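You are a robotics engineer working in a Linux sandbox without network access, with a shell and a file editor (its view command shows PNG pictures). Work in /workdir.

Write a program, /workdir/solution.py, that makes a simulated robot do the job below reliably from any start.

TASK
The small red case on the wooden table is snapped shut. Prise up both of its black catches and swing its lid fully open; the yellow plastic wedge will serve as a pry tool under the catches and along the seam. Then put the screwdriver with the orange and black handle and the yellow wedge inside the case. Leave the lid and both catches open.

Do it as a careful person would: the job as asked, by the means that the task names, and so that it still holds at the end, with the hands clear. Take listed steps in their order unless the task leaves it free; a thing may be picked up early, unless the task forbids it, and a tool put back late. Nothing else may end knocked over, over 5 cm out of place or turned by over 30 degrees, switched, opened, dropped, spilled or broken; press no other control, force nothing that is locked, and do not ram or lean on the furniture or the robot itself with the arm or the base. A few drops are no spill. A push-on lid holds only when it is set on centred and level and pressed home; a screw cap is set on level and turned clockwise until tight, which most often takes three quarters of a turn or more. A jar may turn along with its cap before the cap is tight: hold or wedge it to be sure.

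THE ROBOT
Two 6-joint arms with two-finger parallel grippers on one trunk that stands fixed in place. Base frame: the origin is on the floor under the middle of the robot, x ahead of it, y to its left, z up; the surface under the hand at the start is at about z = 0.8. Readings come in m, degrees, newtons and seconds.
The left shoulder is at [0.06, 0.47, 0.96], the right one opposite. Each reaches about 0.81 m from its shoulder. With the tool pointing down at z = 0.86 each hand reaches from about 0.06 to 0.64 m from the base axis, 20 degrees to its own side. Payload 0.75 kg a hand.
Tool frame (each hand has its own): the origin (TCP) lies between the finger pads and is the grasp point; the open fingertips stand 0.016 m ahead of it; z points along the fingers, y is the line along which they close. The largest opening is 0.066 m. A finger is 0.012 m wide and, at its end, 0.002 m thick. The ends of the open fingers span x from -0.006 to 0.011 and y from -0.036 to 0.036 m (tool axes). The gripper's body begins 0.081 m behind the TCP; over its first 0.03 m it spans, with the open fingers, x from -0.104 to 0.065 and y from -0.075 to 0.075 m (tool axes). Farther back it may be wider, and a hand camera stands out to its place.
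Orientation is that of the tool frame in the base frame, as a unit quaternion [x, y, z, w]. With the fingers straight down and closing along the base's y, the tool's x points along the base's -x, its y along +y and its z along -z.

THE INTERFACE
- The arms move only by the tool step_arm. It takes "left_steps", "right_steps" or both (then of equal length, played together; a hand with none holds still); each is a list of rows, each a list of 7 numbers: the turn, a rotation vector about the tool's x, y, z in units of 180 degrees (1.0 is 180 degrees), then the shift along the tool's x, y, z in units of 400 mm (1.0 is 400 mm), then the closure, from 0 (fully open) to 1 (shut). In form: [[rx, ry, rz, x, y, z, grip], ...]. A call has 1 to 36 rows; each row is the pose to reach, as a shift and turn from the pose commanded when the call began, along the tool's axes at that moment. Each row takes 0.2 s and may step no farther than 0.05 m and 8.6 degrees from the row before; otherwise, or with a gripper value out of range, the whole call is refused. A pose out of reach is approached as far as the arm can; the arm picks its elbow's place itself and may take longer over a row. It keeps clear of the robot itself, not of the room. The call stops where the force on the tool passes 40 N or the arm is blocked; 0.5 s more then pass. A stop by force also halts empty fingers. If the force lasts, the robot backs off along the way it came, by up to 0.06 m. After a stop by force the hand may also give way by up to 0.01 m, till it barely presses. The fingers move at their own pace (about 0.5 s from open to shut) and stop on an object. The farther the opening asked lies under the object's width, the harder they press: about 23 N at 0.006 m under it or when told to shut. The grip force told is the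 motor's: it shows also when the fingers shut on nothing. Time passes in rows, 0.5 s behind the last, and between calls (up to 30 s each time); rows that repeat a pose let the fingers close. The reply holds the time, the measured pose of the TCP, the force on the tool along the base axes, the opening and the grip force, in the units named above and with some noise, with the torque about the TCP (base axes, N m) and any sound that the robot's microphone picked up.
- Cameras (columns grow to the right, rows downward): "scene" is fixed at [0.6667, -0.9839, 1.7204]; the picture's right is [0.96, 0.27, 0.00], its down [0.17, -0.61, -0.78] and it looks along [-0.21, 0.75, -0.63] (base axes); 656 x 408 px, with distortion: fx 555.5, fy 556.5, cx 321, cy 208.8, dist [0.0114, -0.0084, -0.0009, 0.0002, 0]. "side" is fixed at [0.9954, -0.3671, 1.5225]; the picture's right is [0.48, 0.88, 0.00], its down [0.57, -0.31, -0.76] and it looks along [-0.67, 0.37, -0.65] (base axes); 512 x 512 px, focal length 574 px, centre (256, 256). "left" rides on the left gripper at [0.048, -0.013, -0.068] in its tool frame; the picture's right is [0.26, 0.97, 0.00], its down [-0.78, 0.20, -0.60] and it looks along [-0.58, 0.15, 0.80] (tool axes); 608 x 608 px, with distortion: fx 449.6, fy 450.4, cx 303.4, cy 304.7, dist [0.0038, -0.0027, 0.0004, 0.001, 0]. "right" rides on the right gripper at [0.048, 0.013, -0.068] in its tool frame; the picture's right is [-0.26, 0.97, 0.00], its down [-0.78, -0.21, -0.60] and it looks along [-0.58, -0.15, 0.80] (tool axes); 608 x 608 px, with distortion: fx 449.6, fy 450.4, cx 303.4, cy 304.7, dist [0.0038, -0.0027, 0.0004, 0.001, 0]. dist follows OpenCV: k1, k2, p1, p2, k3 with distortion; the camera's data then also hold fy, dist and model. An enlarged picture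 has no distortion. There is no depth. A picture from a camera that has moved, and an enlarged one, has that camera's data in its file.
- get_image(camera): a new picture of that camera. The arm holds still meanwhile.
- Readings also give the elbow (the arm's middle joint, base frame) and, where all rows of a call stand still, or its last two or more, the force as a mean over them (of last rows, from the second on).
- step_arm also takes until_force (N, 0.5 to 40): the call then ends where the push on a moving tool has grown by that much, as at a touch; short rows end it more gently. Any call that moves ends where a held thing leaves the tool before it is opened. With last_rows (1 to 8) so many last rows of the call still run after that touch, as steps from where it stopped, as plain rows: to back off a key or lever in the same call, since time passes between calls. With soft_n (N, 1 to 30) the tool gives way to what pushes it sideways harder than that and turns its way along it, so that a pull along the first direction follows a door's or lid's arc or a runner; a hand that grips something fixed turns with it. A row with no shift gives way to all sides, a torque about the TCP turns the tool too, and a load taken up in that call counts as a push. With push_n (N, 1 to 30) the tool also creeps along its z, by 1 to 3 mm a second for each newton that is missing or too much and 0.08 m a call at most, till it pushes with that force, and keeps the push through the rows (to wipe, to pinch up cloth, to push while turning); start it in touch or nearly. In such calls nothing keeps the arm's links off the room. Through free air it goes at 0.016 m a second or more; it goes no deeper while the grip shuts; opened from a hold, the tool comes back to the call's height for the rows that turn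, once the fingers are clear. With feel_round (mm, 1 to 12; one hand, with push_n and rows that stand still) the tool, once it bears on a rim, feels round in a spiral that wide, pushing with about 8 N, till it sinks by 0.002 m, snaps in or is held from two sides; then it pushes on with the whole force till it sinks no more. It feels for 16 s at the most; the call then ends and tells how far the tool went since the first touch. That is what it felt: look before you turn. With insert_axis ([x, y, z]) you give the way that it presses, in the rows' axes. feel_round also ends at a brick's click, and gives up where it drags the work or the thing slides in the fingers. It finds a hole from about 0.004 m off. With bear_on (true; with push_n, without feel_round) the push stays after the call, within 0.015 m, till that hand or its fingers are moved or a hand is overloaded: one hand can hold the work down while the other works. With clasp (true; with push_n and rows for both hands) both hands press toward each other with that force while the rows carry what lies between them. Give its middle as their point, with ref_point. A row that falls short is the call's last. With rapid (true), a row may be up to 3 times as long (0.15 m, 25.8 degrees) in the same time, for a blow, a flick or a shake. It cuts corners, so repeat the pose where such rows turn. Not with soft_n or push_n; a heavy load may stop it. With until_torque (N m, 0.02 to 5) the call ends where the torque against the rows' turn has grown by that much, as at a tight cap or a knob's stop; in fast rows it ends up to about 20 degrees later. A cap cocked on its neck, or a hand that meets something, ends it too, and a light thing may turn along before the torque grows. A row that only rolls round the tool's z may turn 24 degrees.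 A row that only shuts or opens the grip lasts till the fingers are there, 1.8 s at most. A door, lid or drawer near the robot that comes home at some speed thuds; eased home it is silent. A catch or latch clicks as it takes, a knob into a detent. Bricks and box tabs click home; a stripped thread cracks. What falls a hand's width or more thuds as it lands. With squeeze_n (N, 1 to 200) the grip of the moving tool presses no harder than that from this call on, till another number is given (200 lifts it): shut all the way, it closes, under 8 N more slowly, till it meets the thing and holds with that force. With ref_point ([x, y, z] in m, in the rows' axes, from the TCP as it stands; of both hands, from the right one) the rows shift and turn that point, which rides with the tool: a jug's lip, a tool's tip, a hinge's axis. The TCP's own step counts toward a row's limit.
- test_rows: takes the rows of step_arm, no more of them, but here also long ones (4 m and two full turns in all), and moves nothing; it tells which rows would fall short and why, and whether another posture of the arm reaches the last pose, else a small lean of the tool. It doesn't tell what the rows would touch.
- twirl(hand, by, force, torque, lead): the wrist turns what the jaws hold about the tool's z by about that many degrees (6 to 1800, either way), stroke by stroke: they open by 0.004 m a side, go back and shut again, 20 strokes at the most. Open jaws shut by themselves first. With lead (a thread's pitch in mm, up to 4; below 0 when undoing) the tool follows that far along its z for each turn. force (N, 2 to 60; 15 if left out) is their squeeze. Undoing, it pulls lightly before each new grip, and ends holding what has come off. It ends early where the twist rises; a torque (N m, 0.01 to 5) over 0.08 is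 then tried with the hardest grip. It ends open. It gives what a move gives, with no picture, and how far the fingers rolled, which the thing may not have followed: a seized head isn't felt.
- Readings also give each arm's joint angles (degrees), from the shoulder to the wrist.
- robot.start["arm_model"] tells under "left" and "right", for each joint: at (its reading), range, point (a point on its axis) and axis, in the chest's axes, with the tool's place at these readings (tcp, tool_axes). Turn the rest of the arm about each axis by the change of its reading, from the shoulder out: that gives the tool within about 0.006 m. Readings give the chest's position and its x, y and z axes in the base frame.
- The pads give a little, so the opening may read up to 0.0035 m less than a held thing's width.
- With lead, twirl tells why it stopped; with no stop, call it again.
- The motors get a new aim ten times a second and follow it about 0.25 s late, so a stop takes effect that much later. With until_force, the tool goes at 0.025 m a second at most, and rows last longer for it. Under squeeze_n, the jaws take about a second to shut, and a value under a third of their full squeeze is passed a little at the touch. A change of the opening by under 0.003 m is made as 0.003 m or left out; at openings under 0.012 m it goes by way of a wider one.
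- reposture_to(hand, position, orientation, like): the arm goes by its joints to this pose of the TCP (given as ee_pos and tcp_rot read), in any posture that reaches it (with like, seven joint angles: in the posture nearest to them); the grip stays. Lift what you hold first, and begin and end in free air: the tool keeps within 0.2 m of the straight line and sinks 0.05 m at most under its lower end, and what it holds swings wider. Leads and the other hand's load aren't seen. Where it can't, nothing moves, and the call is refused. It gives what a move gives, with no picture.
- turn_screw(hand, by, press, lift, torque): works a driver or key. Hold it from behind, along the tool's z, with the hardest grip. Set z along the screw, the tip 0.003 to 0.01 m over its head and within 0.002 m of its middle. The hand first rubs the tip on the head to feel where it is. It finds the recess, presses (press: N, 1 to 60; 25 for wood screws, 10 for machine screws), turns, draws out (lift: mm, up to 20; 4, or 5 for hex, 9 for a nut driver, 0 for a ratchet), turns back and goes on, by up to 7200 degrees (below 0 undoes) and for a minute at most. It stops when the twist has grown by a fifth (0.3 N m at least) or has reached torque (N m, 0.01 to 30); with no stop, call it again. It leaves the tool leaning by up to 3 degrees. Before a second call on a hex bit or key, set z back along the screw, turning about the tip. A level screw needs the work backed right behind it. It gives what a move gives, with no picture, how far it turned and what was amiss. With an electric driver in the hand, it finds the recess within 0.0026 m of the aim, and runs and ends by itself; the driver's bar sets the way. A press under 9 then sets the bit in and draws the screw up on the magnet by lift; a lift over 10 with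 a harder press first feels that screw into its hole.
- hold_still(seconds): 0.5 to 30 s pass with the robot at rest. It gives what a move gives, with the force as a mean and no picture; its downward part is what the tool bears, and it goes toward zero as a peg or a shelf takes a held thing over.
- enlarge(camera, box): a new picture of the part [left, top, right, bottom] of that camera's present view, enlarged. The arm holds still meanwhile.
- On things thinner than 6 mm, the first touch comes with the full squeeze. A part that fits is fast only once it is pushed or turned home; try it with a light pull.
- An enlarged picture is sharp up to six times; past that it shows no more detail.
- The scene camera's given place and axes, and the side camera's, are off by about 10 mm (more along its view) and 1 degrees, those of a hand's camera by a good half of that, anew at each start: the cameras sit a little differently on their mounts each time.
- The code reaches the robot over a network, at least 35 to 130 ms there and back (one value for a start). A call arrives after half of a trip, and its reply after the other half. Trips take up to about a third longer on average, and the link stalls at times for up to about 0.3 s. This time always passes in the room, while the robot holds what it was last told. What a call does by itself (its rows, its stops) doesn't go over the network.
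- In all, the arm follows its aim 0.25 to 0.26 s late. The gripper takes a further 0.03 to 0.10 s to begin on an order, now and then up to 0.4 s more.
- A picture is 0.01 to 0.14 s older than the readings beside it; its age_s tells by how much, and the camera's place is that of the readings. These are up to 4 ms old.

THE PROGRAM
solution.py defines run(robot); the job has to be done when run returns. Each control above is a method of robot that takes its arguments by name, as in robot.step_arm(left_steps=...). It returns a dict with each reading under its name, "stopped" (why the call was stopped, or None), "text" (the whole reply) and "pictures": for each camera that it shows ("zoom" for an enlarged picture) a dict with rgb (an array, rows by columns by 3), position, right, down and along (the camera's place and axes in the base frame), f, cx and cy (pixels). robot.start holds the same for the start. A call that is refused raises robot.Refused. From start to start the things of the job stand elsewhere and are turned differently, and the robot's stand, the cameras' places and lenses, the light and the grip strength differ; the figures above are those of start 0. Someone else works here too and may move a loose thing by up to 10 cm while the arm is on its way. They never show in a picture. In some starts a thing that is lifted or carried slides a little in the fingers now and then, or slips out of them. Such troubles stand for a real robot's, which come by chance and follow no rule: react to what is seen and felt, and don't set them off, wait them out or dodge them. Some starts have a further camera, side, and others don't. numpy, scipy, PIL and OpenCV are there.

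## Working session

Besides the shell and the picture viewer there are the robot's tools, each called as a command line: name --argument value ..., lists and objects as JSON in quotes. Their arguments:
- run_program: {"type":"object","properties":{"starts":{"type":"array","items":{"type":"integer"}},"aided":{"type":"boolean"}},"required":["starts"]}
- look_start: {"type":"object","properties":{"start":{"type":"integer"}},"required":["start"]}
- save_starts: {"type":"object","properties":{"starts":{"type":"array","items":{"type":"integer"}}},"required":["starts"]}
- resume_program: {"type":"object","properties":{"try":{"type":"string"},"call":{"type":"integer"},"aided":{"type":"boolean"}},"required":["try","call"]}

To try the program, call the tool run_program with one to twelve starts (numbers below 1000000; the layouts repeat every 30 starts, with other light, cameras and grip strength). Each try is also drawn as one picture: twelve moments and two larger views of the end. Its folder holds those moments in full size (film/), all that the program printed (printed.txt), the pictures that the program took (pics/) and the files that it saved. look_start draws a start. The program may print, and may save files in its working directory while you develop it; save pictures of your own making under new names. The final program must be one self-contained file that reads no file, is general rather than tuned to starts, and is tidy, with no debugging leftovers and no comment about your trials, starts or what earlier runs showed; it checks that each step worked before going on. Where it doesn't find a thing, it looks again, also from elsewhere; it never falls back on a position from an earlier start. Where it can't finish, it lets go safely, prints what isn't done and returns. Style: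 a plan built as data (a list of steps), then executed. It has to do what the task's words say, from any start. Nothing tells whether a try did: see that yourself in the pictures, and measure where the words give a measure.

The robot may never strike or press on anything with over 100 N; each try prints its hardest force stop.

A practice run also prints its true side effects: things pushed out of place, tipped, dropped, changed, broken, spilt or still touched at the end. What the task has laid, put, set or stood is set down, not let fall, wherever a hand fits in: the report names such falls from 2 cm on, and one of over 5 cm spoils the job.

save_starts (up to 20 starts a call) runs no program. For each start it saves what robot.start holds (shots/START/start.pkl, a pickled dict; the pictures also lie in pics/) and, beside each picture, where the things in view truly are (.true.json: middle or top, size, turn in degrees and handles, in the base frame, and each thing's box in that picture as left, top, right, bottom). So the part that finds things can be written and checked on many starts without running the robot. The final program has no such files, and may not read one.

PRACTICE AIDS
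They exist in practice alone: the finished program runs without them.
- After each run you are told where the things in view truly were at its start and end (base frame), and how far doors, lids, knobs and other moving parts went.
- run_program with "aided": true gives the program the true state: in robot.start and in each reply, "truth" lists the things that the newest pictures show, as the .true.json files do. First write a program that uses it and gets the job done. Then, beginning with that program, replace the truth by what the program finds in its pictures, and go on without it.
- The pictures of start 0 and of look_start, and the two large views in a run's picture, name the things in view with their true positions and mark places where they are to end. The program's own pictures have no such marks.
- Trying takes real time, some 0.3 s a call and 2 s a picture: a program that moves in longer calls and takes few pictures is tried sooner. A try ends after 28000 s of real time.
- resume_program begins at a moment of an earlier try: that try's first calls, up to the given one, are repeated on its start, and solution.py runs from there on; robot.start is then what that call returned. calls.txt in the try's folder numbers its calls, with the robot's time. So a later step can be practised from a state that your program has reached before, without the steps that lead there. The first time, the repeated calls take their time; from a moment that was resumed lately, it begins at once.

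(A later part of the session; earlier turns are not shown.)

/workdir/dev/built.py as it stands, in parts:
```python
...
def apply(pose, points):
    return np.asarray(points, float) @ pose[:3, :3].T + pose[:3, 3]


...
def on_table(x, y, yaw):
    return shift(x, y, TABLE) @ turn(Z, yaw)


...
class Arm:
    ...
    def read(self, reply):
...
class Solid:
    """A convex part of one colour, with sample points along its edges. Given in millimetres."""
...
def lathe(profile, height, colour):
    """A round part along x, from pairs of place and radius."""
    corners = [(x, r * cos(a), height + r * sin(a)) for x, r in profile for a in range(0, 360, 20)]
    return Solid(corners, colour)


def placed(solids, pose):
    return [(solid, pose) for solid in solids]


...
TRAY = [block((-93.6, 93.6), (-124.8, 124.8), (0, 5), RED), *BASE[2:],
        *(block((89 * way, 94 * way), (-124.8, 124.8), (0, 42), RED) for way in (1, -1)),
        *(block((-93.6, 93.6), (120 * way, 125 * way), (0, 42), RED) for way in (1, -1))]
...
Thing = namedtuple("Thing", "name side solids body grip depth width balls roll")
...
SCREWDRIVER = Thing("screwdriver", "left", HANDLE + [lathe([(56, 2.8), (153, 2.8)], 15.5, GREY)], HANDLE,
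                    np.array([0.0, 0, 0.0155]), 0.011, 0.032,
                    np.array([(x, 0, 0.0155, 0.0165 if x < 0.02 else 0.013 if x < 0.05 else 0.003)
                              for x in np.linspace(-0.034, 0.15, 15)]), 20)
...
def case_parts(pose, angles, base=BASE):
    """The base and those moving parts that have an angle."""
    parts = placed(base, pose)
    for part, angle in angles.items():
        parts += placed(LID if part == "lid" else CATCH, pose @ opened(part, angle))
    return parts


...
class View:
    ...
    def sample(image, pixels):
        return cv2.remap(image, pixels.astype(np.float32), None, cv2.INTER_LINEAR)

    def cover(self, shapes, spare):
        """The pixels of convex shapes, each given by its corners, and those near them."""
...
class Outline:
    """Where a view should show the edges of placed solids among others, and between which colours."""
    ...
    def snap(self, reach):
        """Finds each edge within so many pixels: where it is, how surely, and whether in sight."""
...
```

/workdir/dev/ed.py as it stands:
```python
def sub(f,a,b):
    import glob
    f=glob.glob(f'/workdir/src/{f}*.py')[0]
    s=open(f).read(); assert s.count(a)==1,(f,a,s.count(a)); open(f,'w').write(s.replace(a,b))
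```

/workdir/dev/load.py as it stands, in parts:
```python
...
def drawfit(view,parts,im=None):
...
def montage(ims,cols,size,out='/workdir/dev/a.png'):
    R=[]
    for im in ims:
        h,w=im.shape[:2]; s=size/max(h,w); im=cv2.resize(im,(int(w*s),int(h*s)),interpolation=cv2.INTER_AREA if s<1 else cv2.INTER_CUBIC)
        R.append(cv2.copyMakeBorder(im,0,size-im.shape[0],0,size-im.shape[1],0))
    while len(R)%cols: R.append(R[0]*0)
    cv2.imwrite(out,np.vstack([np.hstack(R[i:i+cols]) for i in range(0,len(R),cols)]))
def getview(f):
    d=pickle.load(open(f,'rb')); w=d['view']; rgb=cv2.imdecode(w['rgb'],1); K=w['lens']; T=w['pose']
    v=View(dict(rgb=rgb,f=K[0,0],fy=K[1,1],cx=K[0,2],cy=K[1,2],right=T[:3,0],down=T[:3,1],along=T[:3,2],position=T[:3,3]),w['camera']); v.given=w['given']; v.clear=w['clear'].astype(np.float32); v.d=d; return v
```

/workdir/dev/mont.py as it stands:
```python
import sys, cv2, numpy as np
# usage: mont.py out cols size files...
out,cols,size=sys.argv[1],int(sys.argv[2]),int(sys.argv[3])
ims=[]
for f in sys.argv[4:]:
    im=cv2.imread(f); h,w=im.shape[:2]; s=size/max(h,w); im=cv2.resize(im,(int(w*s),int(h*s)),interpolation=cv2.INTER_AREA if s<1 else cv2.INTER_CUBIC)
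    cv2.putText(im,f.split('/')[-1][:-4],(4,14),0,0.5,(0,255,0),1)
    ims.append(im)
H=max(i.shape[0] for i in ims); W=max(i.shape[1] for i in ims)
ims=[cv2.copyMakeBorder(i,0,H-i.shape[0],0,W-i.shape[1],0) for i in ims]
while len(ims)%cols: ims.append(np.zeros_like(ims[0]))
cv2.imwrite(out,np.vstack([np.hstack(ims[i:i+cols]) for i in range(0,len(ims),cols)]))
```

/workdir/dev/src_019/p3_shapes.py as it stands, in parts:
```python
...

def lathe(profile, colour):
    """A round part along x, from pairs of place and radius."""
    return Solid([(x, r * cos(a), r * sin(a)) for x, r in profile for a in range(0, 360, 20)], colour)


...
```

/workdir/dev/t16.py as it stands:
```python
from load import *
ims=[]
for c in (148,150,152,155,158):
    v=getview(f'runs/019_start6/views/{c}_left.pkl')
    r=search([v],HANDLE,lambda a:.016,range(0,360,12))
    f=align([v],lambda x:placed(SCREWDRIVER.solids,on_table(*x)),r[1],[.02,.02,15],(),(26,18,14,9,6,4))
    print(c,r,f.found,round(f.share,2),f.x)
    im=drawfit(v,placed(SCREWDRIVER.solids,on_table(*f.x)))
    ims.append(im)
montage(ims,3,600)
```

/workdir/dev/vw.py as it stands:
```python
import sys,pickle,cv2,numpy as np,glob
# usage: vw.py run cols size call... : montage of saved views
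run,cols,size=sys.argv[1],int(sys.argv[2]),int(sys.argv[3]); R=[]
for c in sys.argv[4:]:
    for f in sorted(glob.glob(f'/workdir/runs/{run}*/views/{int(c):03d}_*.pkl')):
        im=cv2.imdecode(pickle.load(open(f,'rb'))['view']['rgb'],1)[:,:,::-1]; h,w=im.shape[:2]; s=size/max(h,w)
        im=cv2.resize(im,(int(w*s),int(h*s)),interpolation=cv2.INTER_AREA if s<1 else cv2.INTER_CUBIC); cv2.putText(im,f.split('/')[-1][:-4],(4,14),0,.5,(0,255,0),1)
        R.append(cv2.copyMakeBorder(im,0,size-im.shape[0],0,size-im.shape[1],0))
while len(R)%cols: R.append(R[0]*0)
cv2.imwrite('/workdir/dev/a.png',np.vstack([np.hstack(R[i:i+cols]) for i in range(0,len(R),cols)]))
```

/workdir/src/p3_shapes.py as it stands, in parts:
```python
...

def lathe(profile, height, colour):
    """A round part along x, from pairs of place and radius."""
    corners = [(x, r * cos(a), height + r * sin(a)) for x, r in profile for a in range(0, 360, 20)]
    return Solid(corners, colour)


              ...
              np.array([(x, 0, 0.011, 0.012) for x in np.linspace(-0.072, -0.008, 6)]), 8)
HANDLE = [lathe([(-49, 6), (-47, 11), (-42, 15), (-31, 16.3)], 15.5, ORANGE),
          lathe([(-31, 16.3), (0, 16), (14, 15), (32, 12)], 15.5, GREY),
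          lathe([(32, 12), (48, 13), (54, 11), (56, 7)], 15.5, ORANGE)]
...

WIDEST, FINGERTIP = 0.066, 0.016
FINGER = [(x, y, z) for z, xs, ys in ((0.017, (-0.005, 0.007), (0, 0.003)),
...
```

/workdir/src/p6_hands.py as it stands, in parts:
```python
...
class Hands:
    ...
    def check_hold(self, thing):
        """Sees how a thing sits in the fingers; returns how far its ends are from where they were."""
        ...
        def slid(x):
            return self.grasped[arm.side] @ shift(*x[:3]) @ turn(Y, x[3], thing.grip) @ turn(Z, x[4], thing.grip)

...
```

View /workdir/dev/a.png

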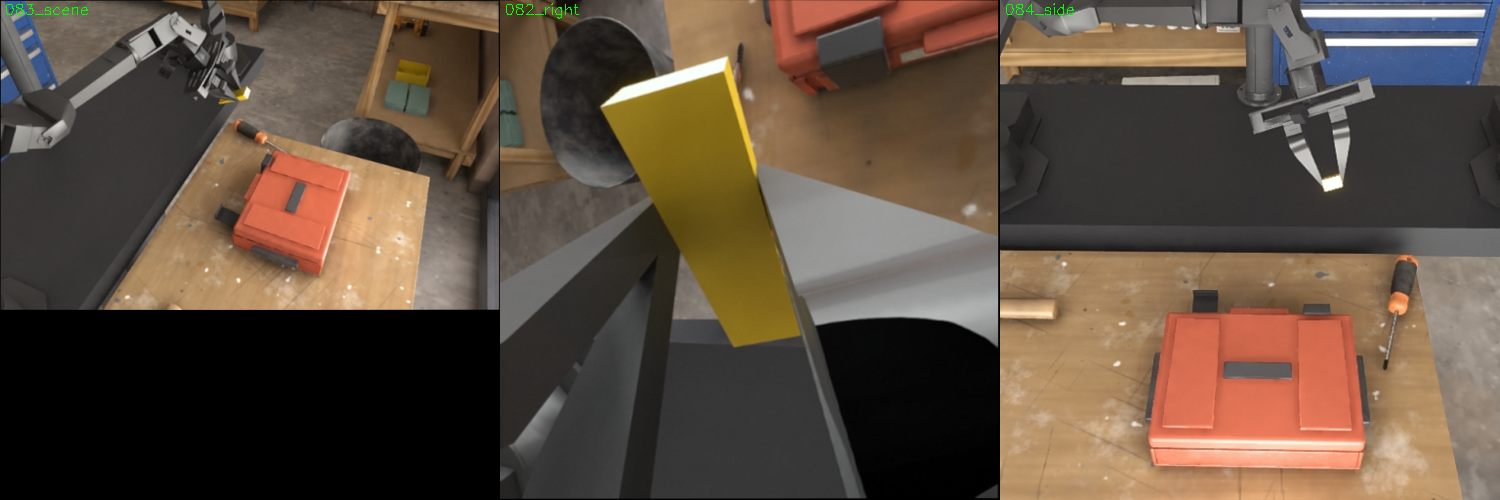

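```bash
cd /workdir; sed -n '/== step 3/,/!! step 3 call 62/p' runs/021_start1/out.txt | cut -c1-170; ls runs/021_start1/fits | tail -14 | tr '\n' ' '; cd runs/021_start1/fits; python /workdir/dev/mont.py /workdir/dev/a.png 3 520 $(ls *.jpg | tail -8 | head -6)
```

```text
== step 3 clear the way of the catches at call 32, t 81 real 126s
    search ['scene', 'side'] 3 0.46 [  0.33    0.127 264.   ]
  [35] t86 l n12 to [0.312 0.217 0.974] err [ 0.2  1.1 -3.4] dq [-0.2  0.5  0.   0.1  0.2 -0.3] F [-0.  1.  5.] op65.9 L0 R0 lid0 case[0.47, -0.004] -90.0 
    search ['left'] 3 0.68 [ 0.33   0.115 84.   ]
    fit#18 fit left@36 found 100 share 0.83 x [ 0.331  0.121 86.168]
    fit#19 fit left@36 found 30 share 0.22 x [  0.331   0.125 264.169]
  [37] t90 l n11 to [0.35  0.215 1.063] err [-1.4  0.7  1.3] dq [ 0.1 -0.4  0.2 -0.   0.  -0.1] F [ 1.  0. -9.] op65.9 L0 R0 lid0 case[0.47, -0.004] -90.0 
  [39] t93 l n5 to [0.47  0.215 1.063] err [-0.  -0.7 -1.2] dq [ 0.1  0.   0.2 -0.1 -0.2  0.2] F [-13.  10.  -7.] op65.9 L0 R0 lid0 case[0.47, -0.004] -90.0 
    search ['scene', 'side'] 3 0.46 [  0.33    0.127 264.   ]
  [43] t98 l n13 to [0.312 0.217 0.974] err [ 0.9 -0.4  1. ] dq [ 0.1 -0.  -0.2 -0.3  0.   0.2] F [ 10. -10.   2.] op48.0 L0 R0 lid0 case[0.47, -0.004] -90.0 
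    search ['left'] 3 0.68 [ 0.33   0.115 84.   ]
    fit#20 fit left@44 found 97 share 0.84 x [ 0.331  0.121 86.156]
    fit#21 fit left@44 found 29 share 0.22 x [  0.331   0.125 264.008]
  [45] t106 l n30 to [0.328 0.122 0.913] err [ 0.1 -0.3  0.3] dq [ 0.1 -0.1  0.1 -0.3 -0.2  0.2] F [-6. 12.  1.] op48.0 L0 R0 lid0 case[0.47, -0.004] -90.0 
  [46] t108 l n4 to [0.328 0.122 0.868] err [-0.9  0.  -0.8] dq [ 0.1 -0.   0.2 -0.  -0.2  0.2] F [-2.  3.  3.] op48.0 L0 R0 lid0 case[0.47, -0.004] -90.0 
    fit#22 fit left@47 found 74 share 0.63 x [ 0.331  0.122 85.864]
  [48] t110 l n3 to [0.328 0.123 0.839] err [ 0.2 -0.6  1.4] dq [ 0.1 -0.2  0.  -0.2 -0.  -0.1] F [ 2. -4.  6.] op48.0 L0 R0 lid0 case[0.47, -0.004] -90.0 
    fit#23 fit left@49 found 70 share 0.64 x [ 0.33   0.123 86.063]
  [50] t112 l n4 to [0.328 0.123 0.823] err [ 0.5 -0.7  2.2] dq [ 0.  -0.3  0.  -0.2 -0.1 -0.1] F [ 0. -4. 11.] op48.0 L0 R0 lid0 case[0.47, -0.004] -90.0 
  [52] t115 l n4 to [0.328 0.123 0.853] err [ 0.2  0.4 -2.6] dq [-0.1  0.3 -0.   0.1 -0.2  0. ] F [ -1.   2. -11.] op32.3 L0 R0 lid0 case[0.47, -0.004] -90.0 
    fit#24 check_hold left@53 found 63 share 0.67 x [-0.001 -0.    -0.001  5.207 -0.12 ]
  [54] t117 l n4 to [0.328 0.123 0.913] err [ 0.   0.9 -2.9] dq [-0.1  0.2  0.2 -0.  -0.2  0.4] F [ -1.   2. -10.] op32.3 L0 R0 lid0 case[0.47, -0.004] -90.0 
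  [55] t123 l n22 to [0.449 0.212 0.895] err [ 0.5  0.3 -1.7] dq [-0.2  0.3 -0.   0.4 -0.1 -0.2] F [ 4. -2.  6.] op32.3 L0 R0 lid0 case[0.47, -0.004] -90.0 
    fit#25 sight_case left@56 found 21 share 1.00 x [-0.002 -0.001  0.001  0.001  0.001 -0.   ]
    fit#26 check_hold left@57 found 21 share 0.23 x [-0.    -0.    -0.     3.623  0.067]
!! step 3 call 57: the screwdriver sits badly in the fingers ['clear_way:1112', 'move_screwdriver:1102', 'lay:1038', 'check_hold:996']
  [59] t128 l n8 to [0.36 0.47 1.09] err [ 0.1  1.1 -1. ] dq [-0.2  0.1  0.1 -0.  -0.1 -0.3] F [  1.  -0. -10.] op32.3 L0 R0 lid0 case[0.47, -0.004] -90.0 
  [60] t131 l n8 to [0.449 0.212 0.895] err [0.7 0.1 0.3] dq [-0.1 -0.  -0.   0.1 -0.1 -0. ] F [ 4. -1.  5.] op32.3 L0 R0 lid0 case[0.47, -0.004] -90.0 
    fit#27 sight_case left@61 found 22 share 1.00 x [-0.002 -0.001  0.002  0.001  0.001 -0.   ]
    fit#28 check_hold left@62 found 21 share 0.23 x [-0.    -0.    -0.001  3.39   0.045]
!! step 3 call 62: the screwdriver sits badly in the fingers ['clear_way:1112', 'move_screwdriver:1102', 'lay:1038', 'check_hold:996']
017.jpg 018.jpg 019.jpg 020.jpg 021.jpg 022.jpg 023.jpg 024.jpg 025.jpg 026.jpg 027.jpg 028.jpg 029.jpg 030.jpg 
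```

View /workdir/dev/a.png

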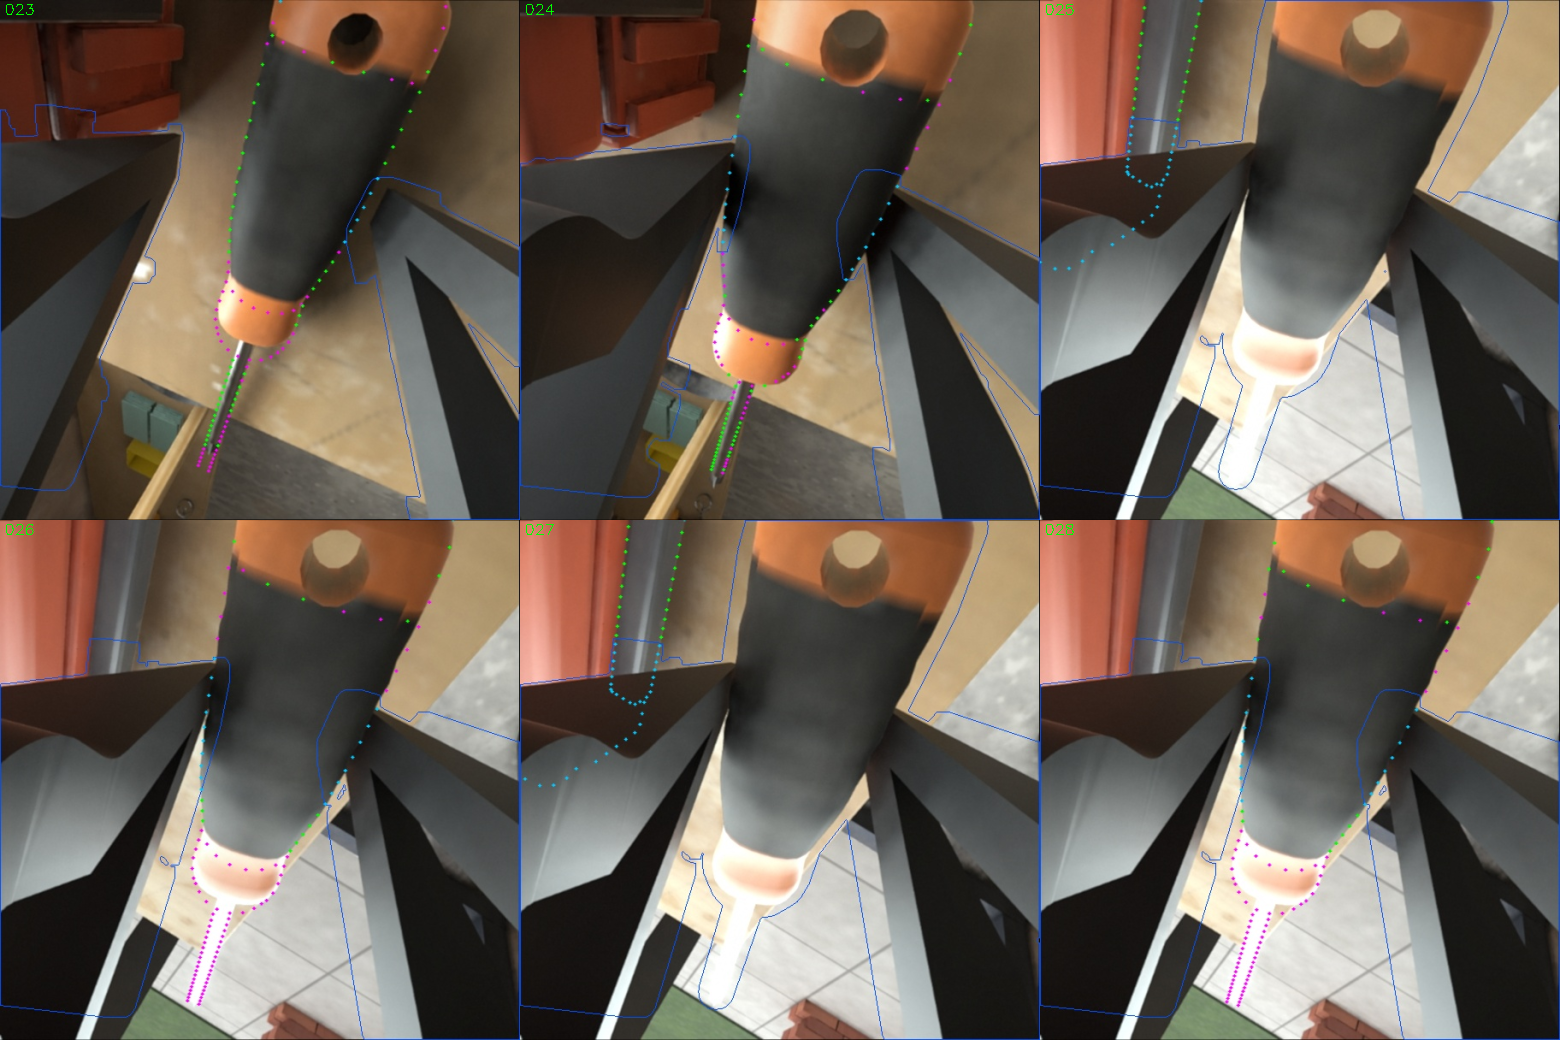

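```bash
cd /workdir; grep -n "check_wedge\|check_hold" runs/018_start6/out.txt | cut -c1-150; ls runs/018_start6/views | tr '\n' ' '; python dev/vw.py 018_start6 4 400 $(ls runs/018_start6/views | grep right | cut -c1-3 | head -8)
```

```text
6:    fit#3 check_wedge right@97 found 55 share 0.89 x [ 0.    -0.     0.001  1.159 -0.356]
096_right.pkl 097_right.pkl 099_right.pkl 102_right.pkl 104_right.pkl 105_scene.pkl 107_right.pkl 108_scene.pkl 110_right.pkl 111_scene.pkl 113_right.pkl 114_scene.pkl 116_right.pkl 117_scene.pkl 119_right.pkl 120_scene.pkl 122_right.pkl 123_scene.pkl 125_right.pkl 126_scene.pkl 128_right.pkl 129_scene.pkl 131_right.pkl 132_side.pkl 133_scene.pkl 
```

View /workdir/dev/a.png

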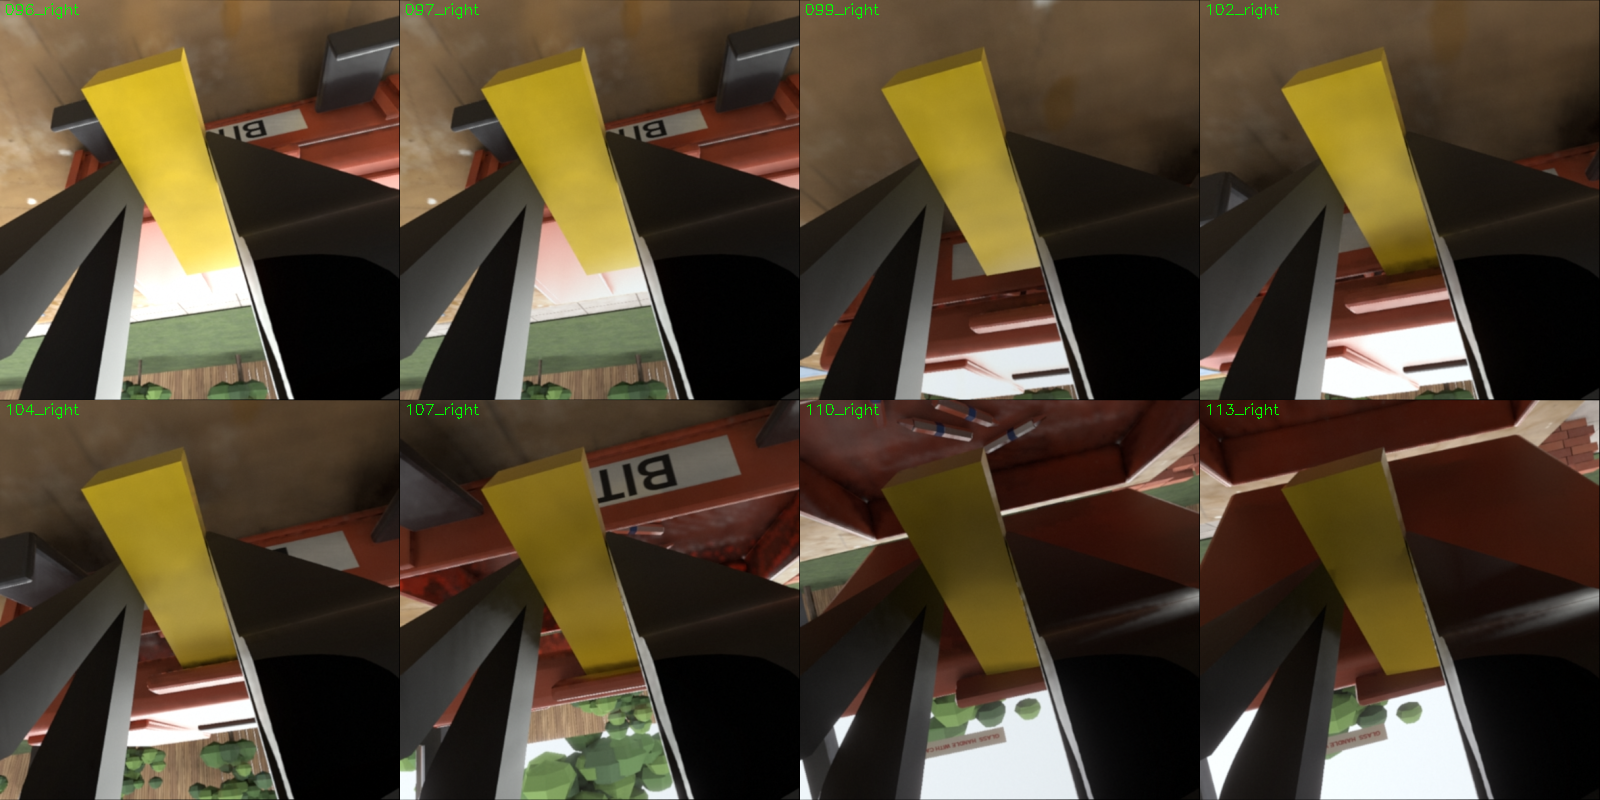

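```bash
cd /workdir; python - <<'E'
import sys; sys.path.insert(0,'dev')
from ed import sub
sub('p3','''# Colours as (red less green, green less blue), both over brightness.
WOOD, RED, ORANGE = (0.07, 0.08), (0.22, 0.02), (0.21, 0.11)
YELLOW, GREY = (0.02, 0.16), (0.0, 0.0)
''','''# Colours as red less green and green less blue, both over brightness, and as darkness.
WOOD, RED, ORANGE = (0.07, 0.08, 0.03), (0.22, 0.02, 0.03), (0.21, 0.11, 0.03)
YELLOW, GREY, BLACK = (0.02, 0.16, 0.03), (0.0, 0.0, 0.03), (0.0, 0.0, 0.16)
''')
sub('p3','(32, 12)], 15.5, GREY),','(32, 12)], 15.5, BLACK),')
sub('p4','''        self.colour = -np.diff(soft, axis=2) / (soft.sum(axis=2, keepdims=True) + 30)
        self.light = soft.max(axis=2) / 255
''','''        self.light = soft.max(axis=2) / 255
        self.colour = np.dstack([-np.diff(soft, axis=2) / (soft.sum(axis=2, keepdims=True) + 30),
                                 0.2 * (1 - self.light)])
''')
sub('p4','(self.colour.sum(axis=2) < 0.09)','(self.colour[..., :2].sum(axis=2) < 0.09)')
sub('p4','GREY: np.minimum(0.11','BLACK: np.minimum(0.11')
sub('p6','View.sample(view.colour, pixels), View','View.sample(view.colour, pixels)[..., :2], View')
sub('p6','[WOOD]], axis=0)','[WOOD[:2]]], axis=0)')
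sub('p6','''        near = view.cover([apply(tool @ before, thing.solids[0].corners)], 25) & (view.clear > 0)
        view.colour[near & (view.light > 0.7) & (view.colour[..., 0] < 0.04)] = thing.solids[0].colour
''','''        if thing is WEDGE:
            glare = (view.light > 0.7) & (view.colour[..., 0] < 0.04) & (view.clear > 0)
            view.colour[glare & view.cover([apply(tool @ before, WEDGE_BUTT)], 20)] = YELLOW
''')
sub('p6','placed(thing.solids, tool @ slid(x))','placed(thing.body, tool @ slid(x))')
sub('p3','''WEDGE = Thing(''','''WEDGE_BUTT = np.array(list(product([-0.08], (-0.0114, 0.0114), (0, 0.014))))
WEDGE = Thing(''')
E
cat > dev/t21.py <<'E'
from load import *
import types,sys
ims=[]
def chk(run,c,side,thing):
    v=getview(f'runs/{run}/views/{c:03d}_{side}.pkl'); d=v.d; held=d['held'][side]
    g=pickle.load(open(f'runs/{run}/views/{int(sys.argv[3]):03d}_{side}.pkl','rb'))['held'][side]
    w=types.SimpleNamespace(look=lambda *a,**k:v,mount=lambda s:d['mount'][s],scenery=lambda:case_parts(on_table(*d['state'][:3]),d['angles'],TRAY))
    H=types.SimpleNamespace(arms={side:types.SimpleNamespace(side=side,opening=d['opening'][side])},world=w,held={side:(thing,g)},grasped={side:g})
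    global align; oa=align
    def al(*a,**k):
        f=oa(*a,**k); print(c,f.found,round(f.share,2),f.x*[1000,1000,1000,1,1][:len(f.x)]); ims.append(drawfit(v,a[1](f.x))); return f
    align=al
    try: Hands.check_hold(H,thing)
    except Trouble as e: print(e)
    align=oa
side=sys.argv[2]
for c in sys.argv[3:]: chk(sys.argv[1],int(c),side,WEDGE if side=='right' else SCREWDRIVER)
montage(ims,min(len(ims),3),520)
E
python dev/t16.py; python dev/t21.py 021_start6 right 52 56 64; python dev/t21.py 021_start1 left 53 57 62
```

```text
148 (np.float32(0.53168666), array([  0.276,   0.22 , 336.   ])) 106 0.78 [  0.276   0.221 343.801]
150 (np.float32(0.4318746), array([  0.276,   0.22 , 168.   ])) 33 0.62 [  0.274   0.221 172.781]
152 (np.float32(0.6850837), array([  0.27 ,   0.223, 348.   ])) 113 0.76 [  0.272   0.222 344.481]
155 (np.float32(0.48043045), array([  0.273,   0.22 , 168.   ])) 24 0.39 [  0.275   0.22  163.716]
158 (np.float32(0.66470516), array([  0.267,   0.223, 348.   ])) 99 0.82 [  0.273   0.222 344.747]Traceback (most recent call last):
  File "/workdir/dev/t21.py", line 18, in <module>
    montage(ims,min(len(ims),3),520)
    ~~~~~~~^^^^^^^^^^^^^^^^^^^^^^^^^
  File "/workdir/dev/load.py", line 20, in montage
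    while len(R)%cols: R.append(R[0]*0)
          ~~~~~~^~~~~
ZeroDivisionError: integer modulo by zero
Traceback (most recent call last):
  File "/workdir/dev/t21.py", line 18, in <module>
    montage(ims,min(len(ims),3),520)
    ~~~~~~~^^^^^^^^^^^^^^^^^^^^^^^^^
  File "/workdir/dev/load.py", line 20, in montage
    while len(R)%cols: R.append(R[0]*0)
          ~~~~~~^~~~~
ZeroDivisionError: integer modulo by zero
```

View /workdir/dev/a.png

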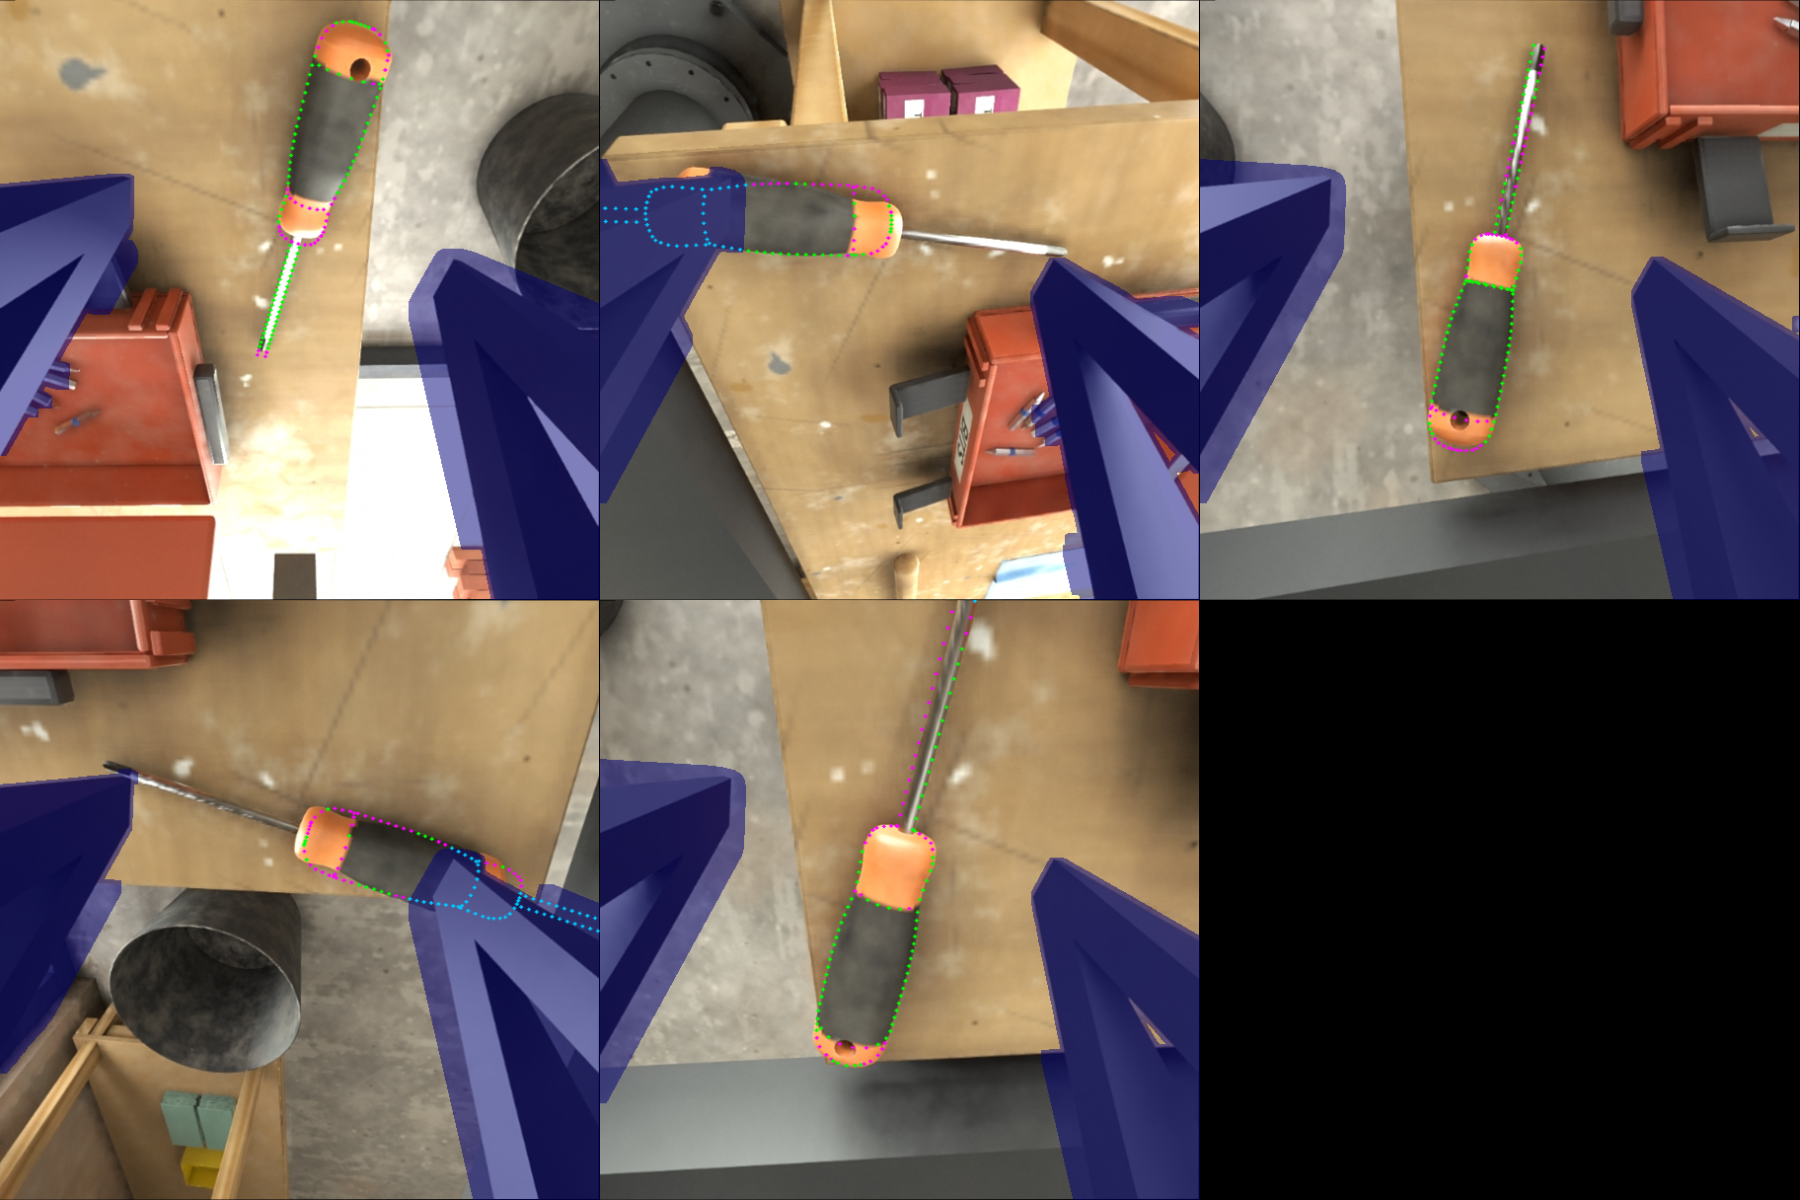

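```bash
cd /workdir; sed -i 's/^from load import \*/from load import *\nimport load/; s/global align; oa=align/oa=load.align/; s/^    align=al/    load.align=al/; s/^    align=oa/    load.align=oa/' dev/t21.py
cat > dev/t22.py <<'E'
from load import *
V=[(getview(f'runs/019_start6/views/{c}_left.pkl'),np.array([.274,.222,344.5])) for c in (148,150,152,155,158)]
V+=[(getview(f'runs/021_start1/views/{c:03d}_left.pkl'),np.array([.331,.122,86.])) for c in (36,47,49)]
V+=[(getview(f'runs/021_start6/views/037_left.pkl'),np.array([.274,.222,344.5]))]
names='x0 r0 x1 r1 x2 r2 xa ra r3 r4 xb rb x5 r5 x6 r6 x7 r7 xt h'.split()
p=np.array([-49,6,-47,11,-42,15,-31,16.3,16,15,32,12,48,13,54,11,56,7,153,15.5])
def solids(p):
    x0,r0,x1,r1,x2,r2,xa,ra,r3,r4,xb,rb,x5,r5,x6,r6,x7,r7,xt,h=p
    return [lathe([(x0,r0),(x1,r1),(x2,r2),(xa,ra)],h,ORANGE),lathe([(xa,ra),(0,r3),(14,r4),(xb,rb)],h,BLACK),lathe([(xb,rb),(x5,r5),(x6,r6),(x7,r7)],h,ORANGE),lathe([(x7,2.8),(xt,2.8)],h,GREY)]
X0=[x for v,x in V]
def cost(S):
    c=[]
    for (v,_),x in zip(V,X0):
        o=Outline(v,placed(S,on_table(*x))); f,sure,seen=o.snap(14); mm=((f-o.at)*o.out).sum(1)/o.slack*1.4
        k=(sure>.3)&(o.owner<3); c.append(np.log1p((mm[k]/.7)**2).mean())
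    return np.mean(c)
for it in range(4):
    S=solids(p); X0=[align([v],lambda x:placed(S,on_table(*x)),x0,[.02,.02,15],(),(14,9,6)).x for (v,_),x0 in zip(V,X0)]
    best=cost(S); print(it,round(best,3),dict(zip(names,p.round(1).tolist())),flush=True)
    for i,n in enumerate(names):
        if n in('xt',): continue
        for d in np.array((1,-1))*(1.0 if n[0]=='x' else .5)*(1 if it<2 else .6):
            q=p.copy(); q[i]+=d; c=cost(solids(q))
            if c<best-.002: best,p=c,q; break
print(best,dict(zip(names,p.round(1).tolist())))
S=solids(p); montage([drawfit(v,placed(S,on_table(*x))) for (v,_),x in zip(V,X0)],3,520)
E
time python dev/t22.py
```

```text
0 0.94 {'x0': -49.0, 'r0': 6.0, 'x1': -47.0, 'r1': 11.0, 'x2': -42.0, 'r2': 15.0, 'xa': -31.0, 'ra': 16.3, 'r3': 16.0, 'r4': 15.0, 'xb': 32.0, 'rb': 12.0, 'x5': 48.0, 'r5': 13.0, 'x6': 54.0, 'r6': 11.0, 'x7': 56.0, 'r7': 7.0, 'xt': 153.0, 'h': 15.5}
1 0.741 {'x0': -49.0, 'r0': 6.0, 'x1': -47.0, 'r1': 11.0, 'x2': -43.0, 'r2': 15.5, 'xa': -30.0, 'ra': 16.3, 'r3': 16.5, 'r4': 15.5, 'xb': 32.0, 'rb': 12.0, 'x5': 49.0, 'r5': 13.5, 'x6': 55.0, 'r6': 11.5, 'x7': 55.0, 'r7': 7.0, 'xt': 153.0, 'h': 15.0}
2 0.707 {'x0': -48.0, 'r0': 6.0, 'x1': -46.0, 'r1': 11.0, 'x2': -43.0, 'r2': 15.5, 'xa': -30.0, 'ra': 16.3, 'r3': 16.5, 'r4': 15.5, 'xb': 32.0, 'rb': 12.0, 'x5': 50.0, 'r5': 13.5, 'x6': 55.0, 'r6': 11.5, 'x7': 55.0, 'r7': 7.0, 'xt': 153.0, 'h': 15.0}
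3 0.698 {'x0': -48.0, 'r0': 6.0, 'x1': -45.4, 'r1': 11.0, 'x2': -43.0, 'r2': 15.5, 'xa': -30.0, 'ra': 16.3, 'r3': 16.5, 'r4': 15.5, 'xb': 32.0, 'rb': 12.0, 'x5': 50.0, 'r5': 13.5, 'x6': 55.0, 'r6': 11.8, 'x7': 55.0, 'r7': 7.0, 'xt': 153.0, 'h': 15.0}
0.6880745547461483 {'x0': -47.4, 'r0': 6.0, 'x1': -45.4, 'r1': 11.0, 'x2': -43.0, 'r2': 15.5, 'xa': -30.0, 'ra': 16.3, 'r3': 16.5, 'r4': 15.5, 'xb': 32.0, 'rb': 12.0, 'x5': 50.0, 'r5': 13.5, 'x6': 55.0, 'r6': 12.1, 'x7': 55.0, 'r7': 7.0, 'xt': 153.0, 'h': 15.0}
real	0m10.976s
user	0m11.040s
sys	0m0.135s
```

View /workdir/dev/a.png

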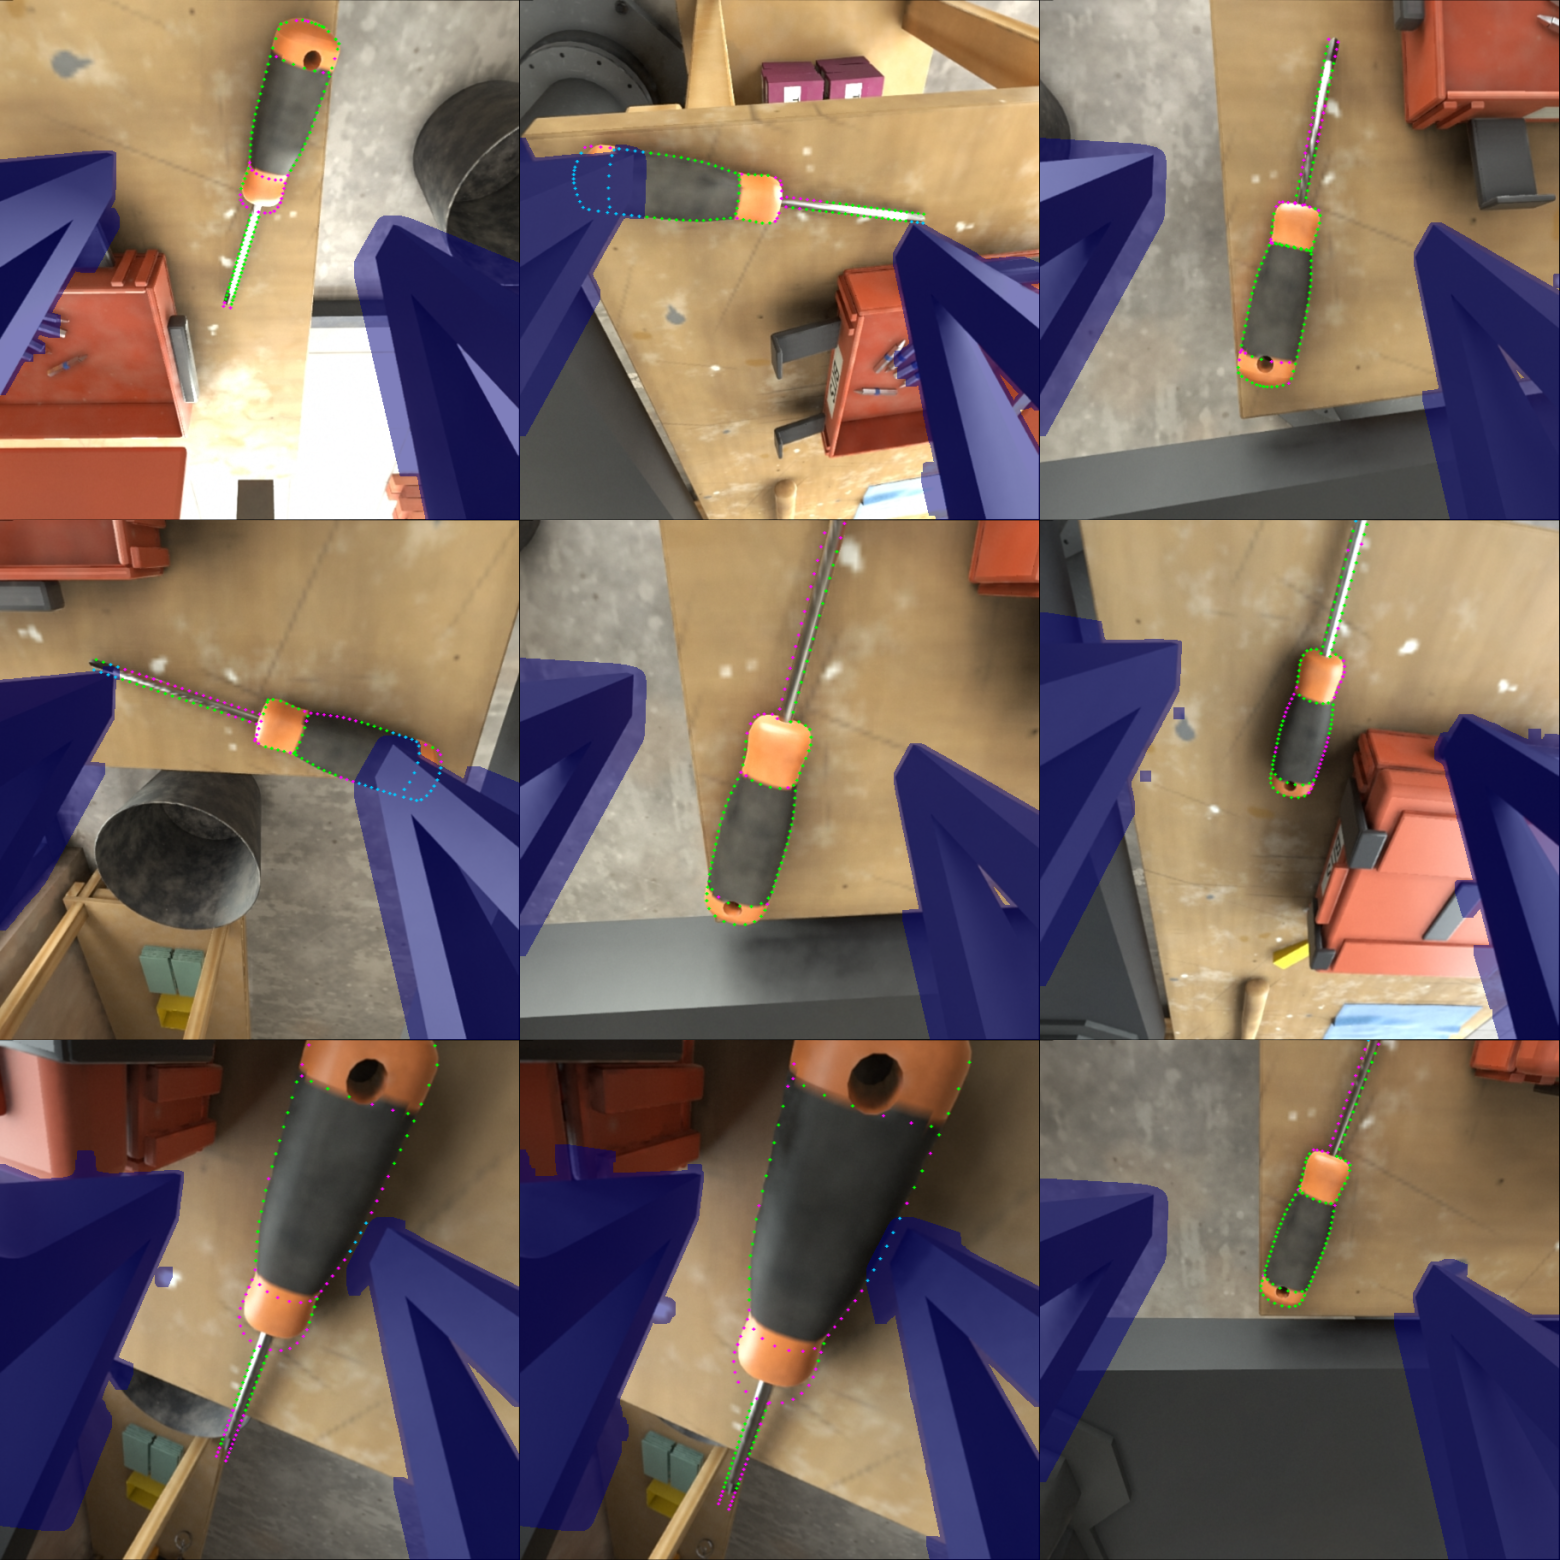

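```bash
cd /workdir; python - <<'E'
s=open('dev/t22.py').read()
s=s.replace("xt h'.split()","xt h pitch rflat'.split()").replace("56,7,153,15.5])","56,7,153,15.5,2.0,10.])").replace("xt,h=p\n","xt,h,pitch,fl=p\n    def lathe(pr,h,c): return Solid([(x,r*cos(a),h+r*sin(a)*fl/10-x*sin(pitch)) for x,r in pr for a in range(0,360,20)],c)\n").replace("range(4)","range(7)").replace("(1.0 if n[0]=='x' else .5)","(1.0 if n[0]=='x' else .3)")
s=s.replace("k=(sure>.3)&(o.owner<3)","k=(sure>.3)&(o.owner<3)").replace("if c<best-.002: best,p=c,q; break","if c<best-.002: best,p=c,q; break")
s=s.replace("    best=cost(S); print(it,round(best,3),dict(zip(names,p.round(1).tolist())),flush=True)","    best=cost(S); print(it,round(best,3),p[-3:],flush=True)")
open('dev/t22.py','w').write(s)
E
python dev/t22.py
```

```text
0 0.928 [15.5  2.  10. ]
1 0.764 [15.2  2.  10. ]
2 0.601 [14.9  2.3 10. ]
3 0.525 [14.72  2.3  10.18]
4 0.492 [14.54  2.48 10.36]
5 0.491 [14.54  2.48 10.36]
6 0.492 [14.54  2.48 10.36]
0.49169706107524497 {'x0': -47.4, 'r0': 6.0, 'x1': -46.0, 'r1': 11.0, 'x2': -43.0, 'r2': 15.2, 'xa': -29.4, 'ra': 16.3, 'r3': 16.3, 'r4': 15.6, 'xb': 30.4, 'rb': 12.3, 'x5': 49.2, 'r5': 13.8, 'x6': 53.0, 'r6': 11.0, 'x7': 52.8, 'r7': 7.0, 'xt': 153.0, 'h': 14.5, 'pitch': 2.5, 'rflat': 10.4}
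```

```bash
cd /workdir; python - <<'E'
import sys; sys.path.insert(0,'dev')
from ed import sub
sub('p3','''def lathe(profile, height, colour):
    """A round part along x, from pairs of place and radius."""
    corners = [(x, r * cos(a), height + r * sin(a)) for x, r in profile for a in range(0, 360, 20)]
''','''def lathe(profile, colour):
    """A round part of the lying screwdriver, from pairs of place and radius."""
    corners = [(x, r * cos(a), 15.3 - x * sin(2.5) + r * sin(a)) for x, r in profile for a in range(0, 360, 20)]
''')
s=open('src/p3_shapes.py').read(); a=s.index('HANDLE = ['); b=s.index('WIDEST, FINGERTIP')
s=s[:a]+'''HANDLE = [lathe([(-47.5, 6), (-46, 11), (-43, 15.2), (-29.5, 16.3)], ORANGE),
          lathe([(-29.5, 16.3), (0, 16.3), (14, 15.6), (30.5, 12.3)], BLACK),
          lathe([(30.5, 12.3), (49, 13.8), (53, 11)], ORANGE)]
SCREWDRIVER = Thing("screwdriver", "left", HANDLE + [lathe([(53, 2.8), (155, 2.8)], GREY)], HANDLE,
                    np.array([0.0, 0, 0.0153]), 0.011, 0.032,
                    np.array([(x, 0, 0.0153, 0.0165 if x < 0.02 else 0.0135 if x < 0.05 else 0.003)
                              for x in np.linspace(-0.033, 0.152, 15)]), 20)

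'''+s[b:]
open('src/p3_shapes.py','w').write(s)
E
python dev/t16.py; python dev/t21.py 021_start6 right 52 56 64; python dev/t21.py 021_start1 left 53 57 62
```

```text
148 (np.float32(0.53175825), array([  0.276,   0.22 , 348.   ])) 118 0.89 [  0.274   0.222 344.158]
150 (np.float32(0.4438359), array([  0.276,   0.22 , 168.   ])) 30 0.59 [  0.275   0.221 173.654]
152 (np.float32(0.6939156), array([  0.27 ,   0.223, 348.   ])) 127 0.89 [  0.274   0.222 344.232]
155 (np.float32(0.49562937), array([  0.276,   0.22 , 168.   ])) 24 0.45 [  0.276   0.22  158.868]
158 (np.float32(0.6483967), array([  0.267,   0.223, 348.   ])) 95 0.83 [  0.274   0.222 344.363]
52 68 1.0 [-0.789 -0.14  -1.384 -0.666  0.493]
56 62 1.0 [-0.809 -0.137 -1.754 -0.996  0.629]
64 65 0.97 [-0.809 -0.245 -1.965 -1.042  0.759]
53 34 0.72 [-1.758 -0.471 -0.31   2.828  0.109]
57 25 0.53 [-1.086 -0.223 -1.109  1.483  0.393]
62 23 0.5 [-0.938 -0.233 -1.075  1.326  0.307]
```

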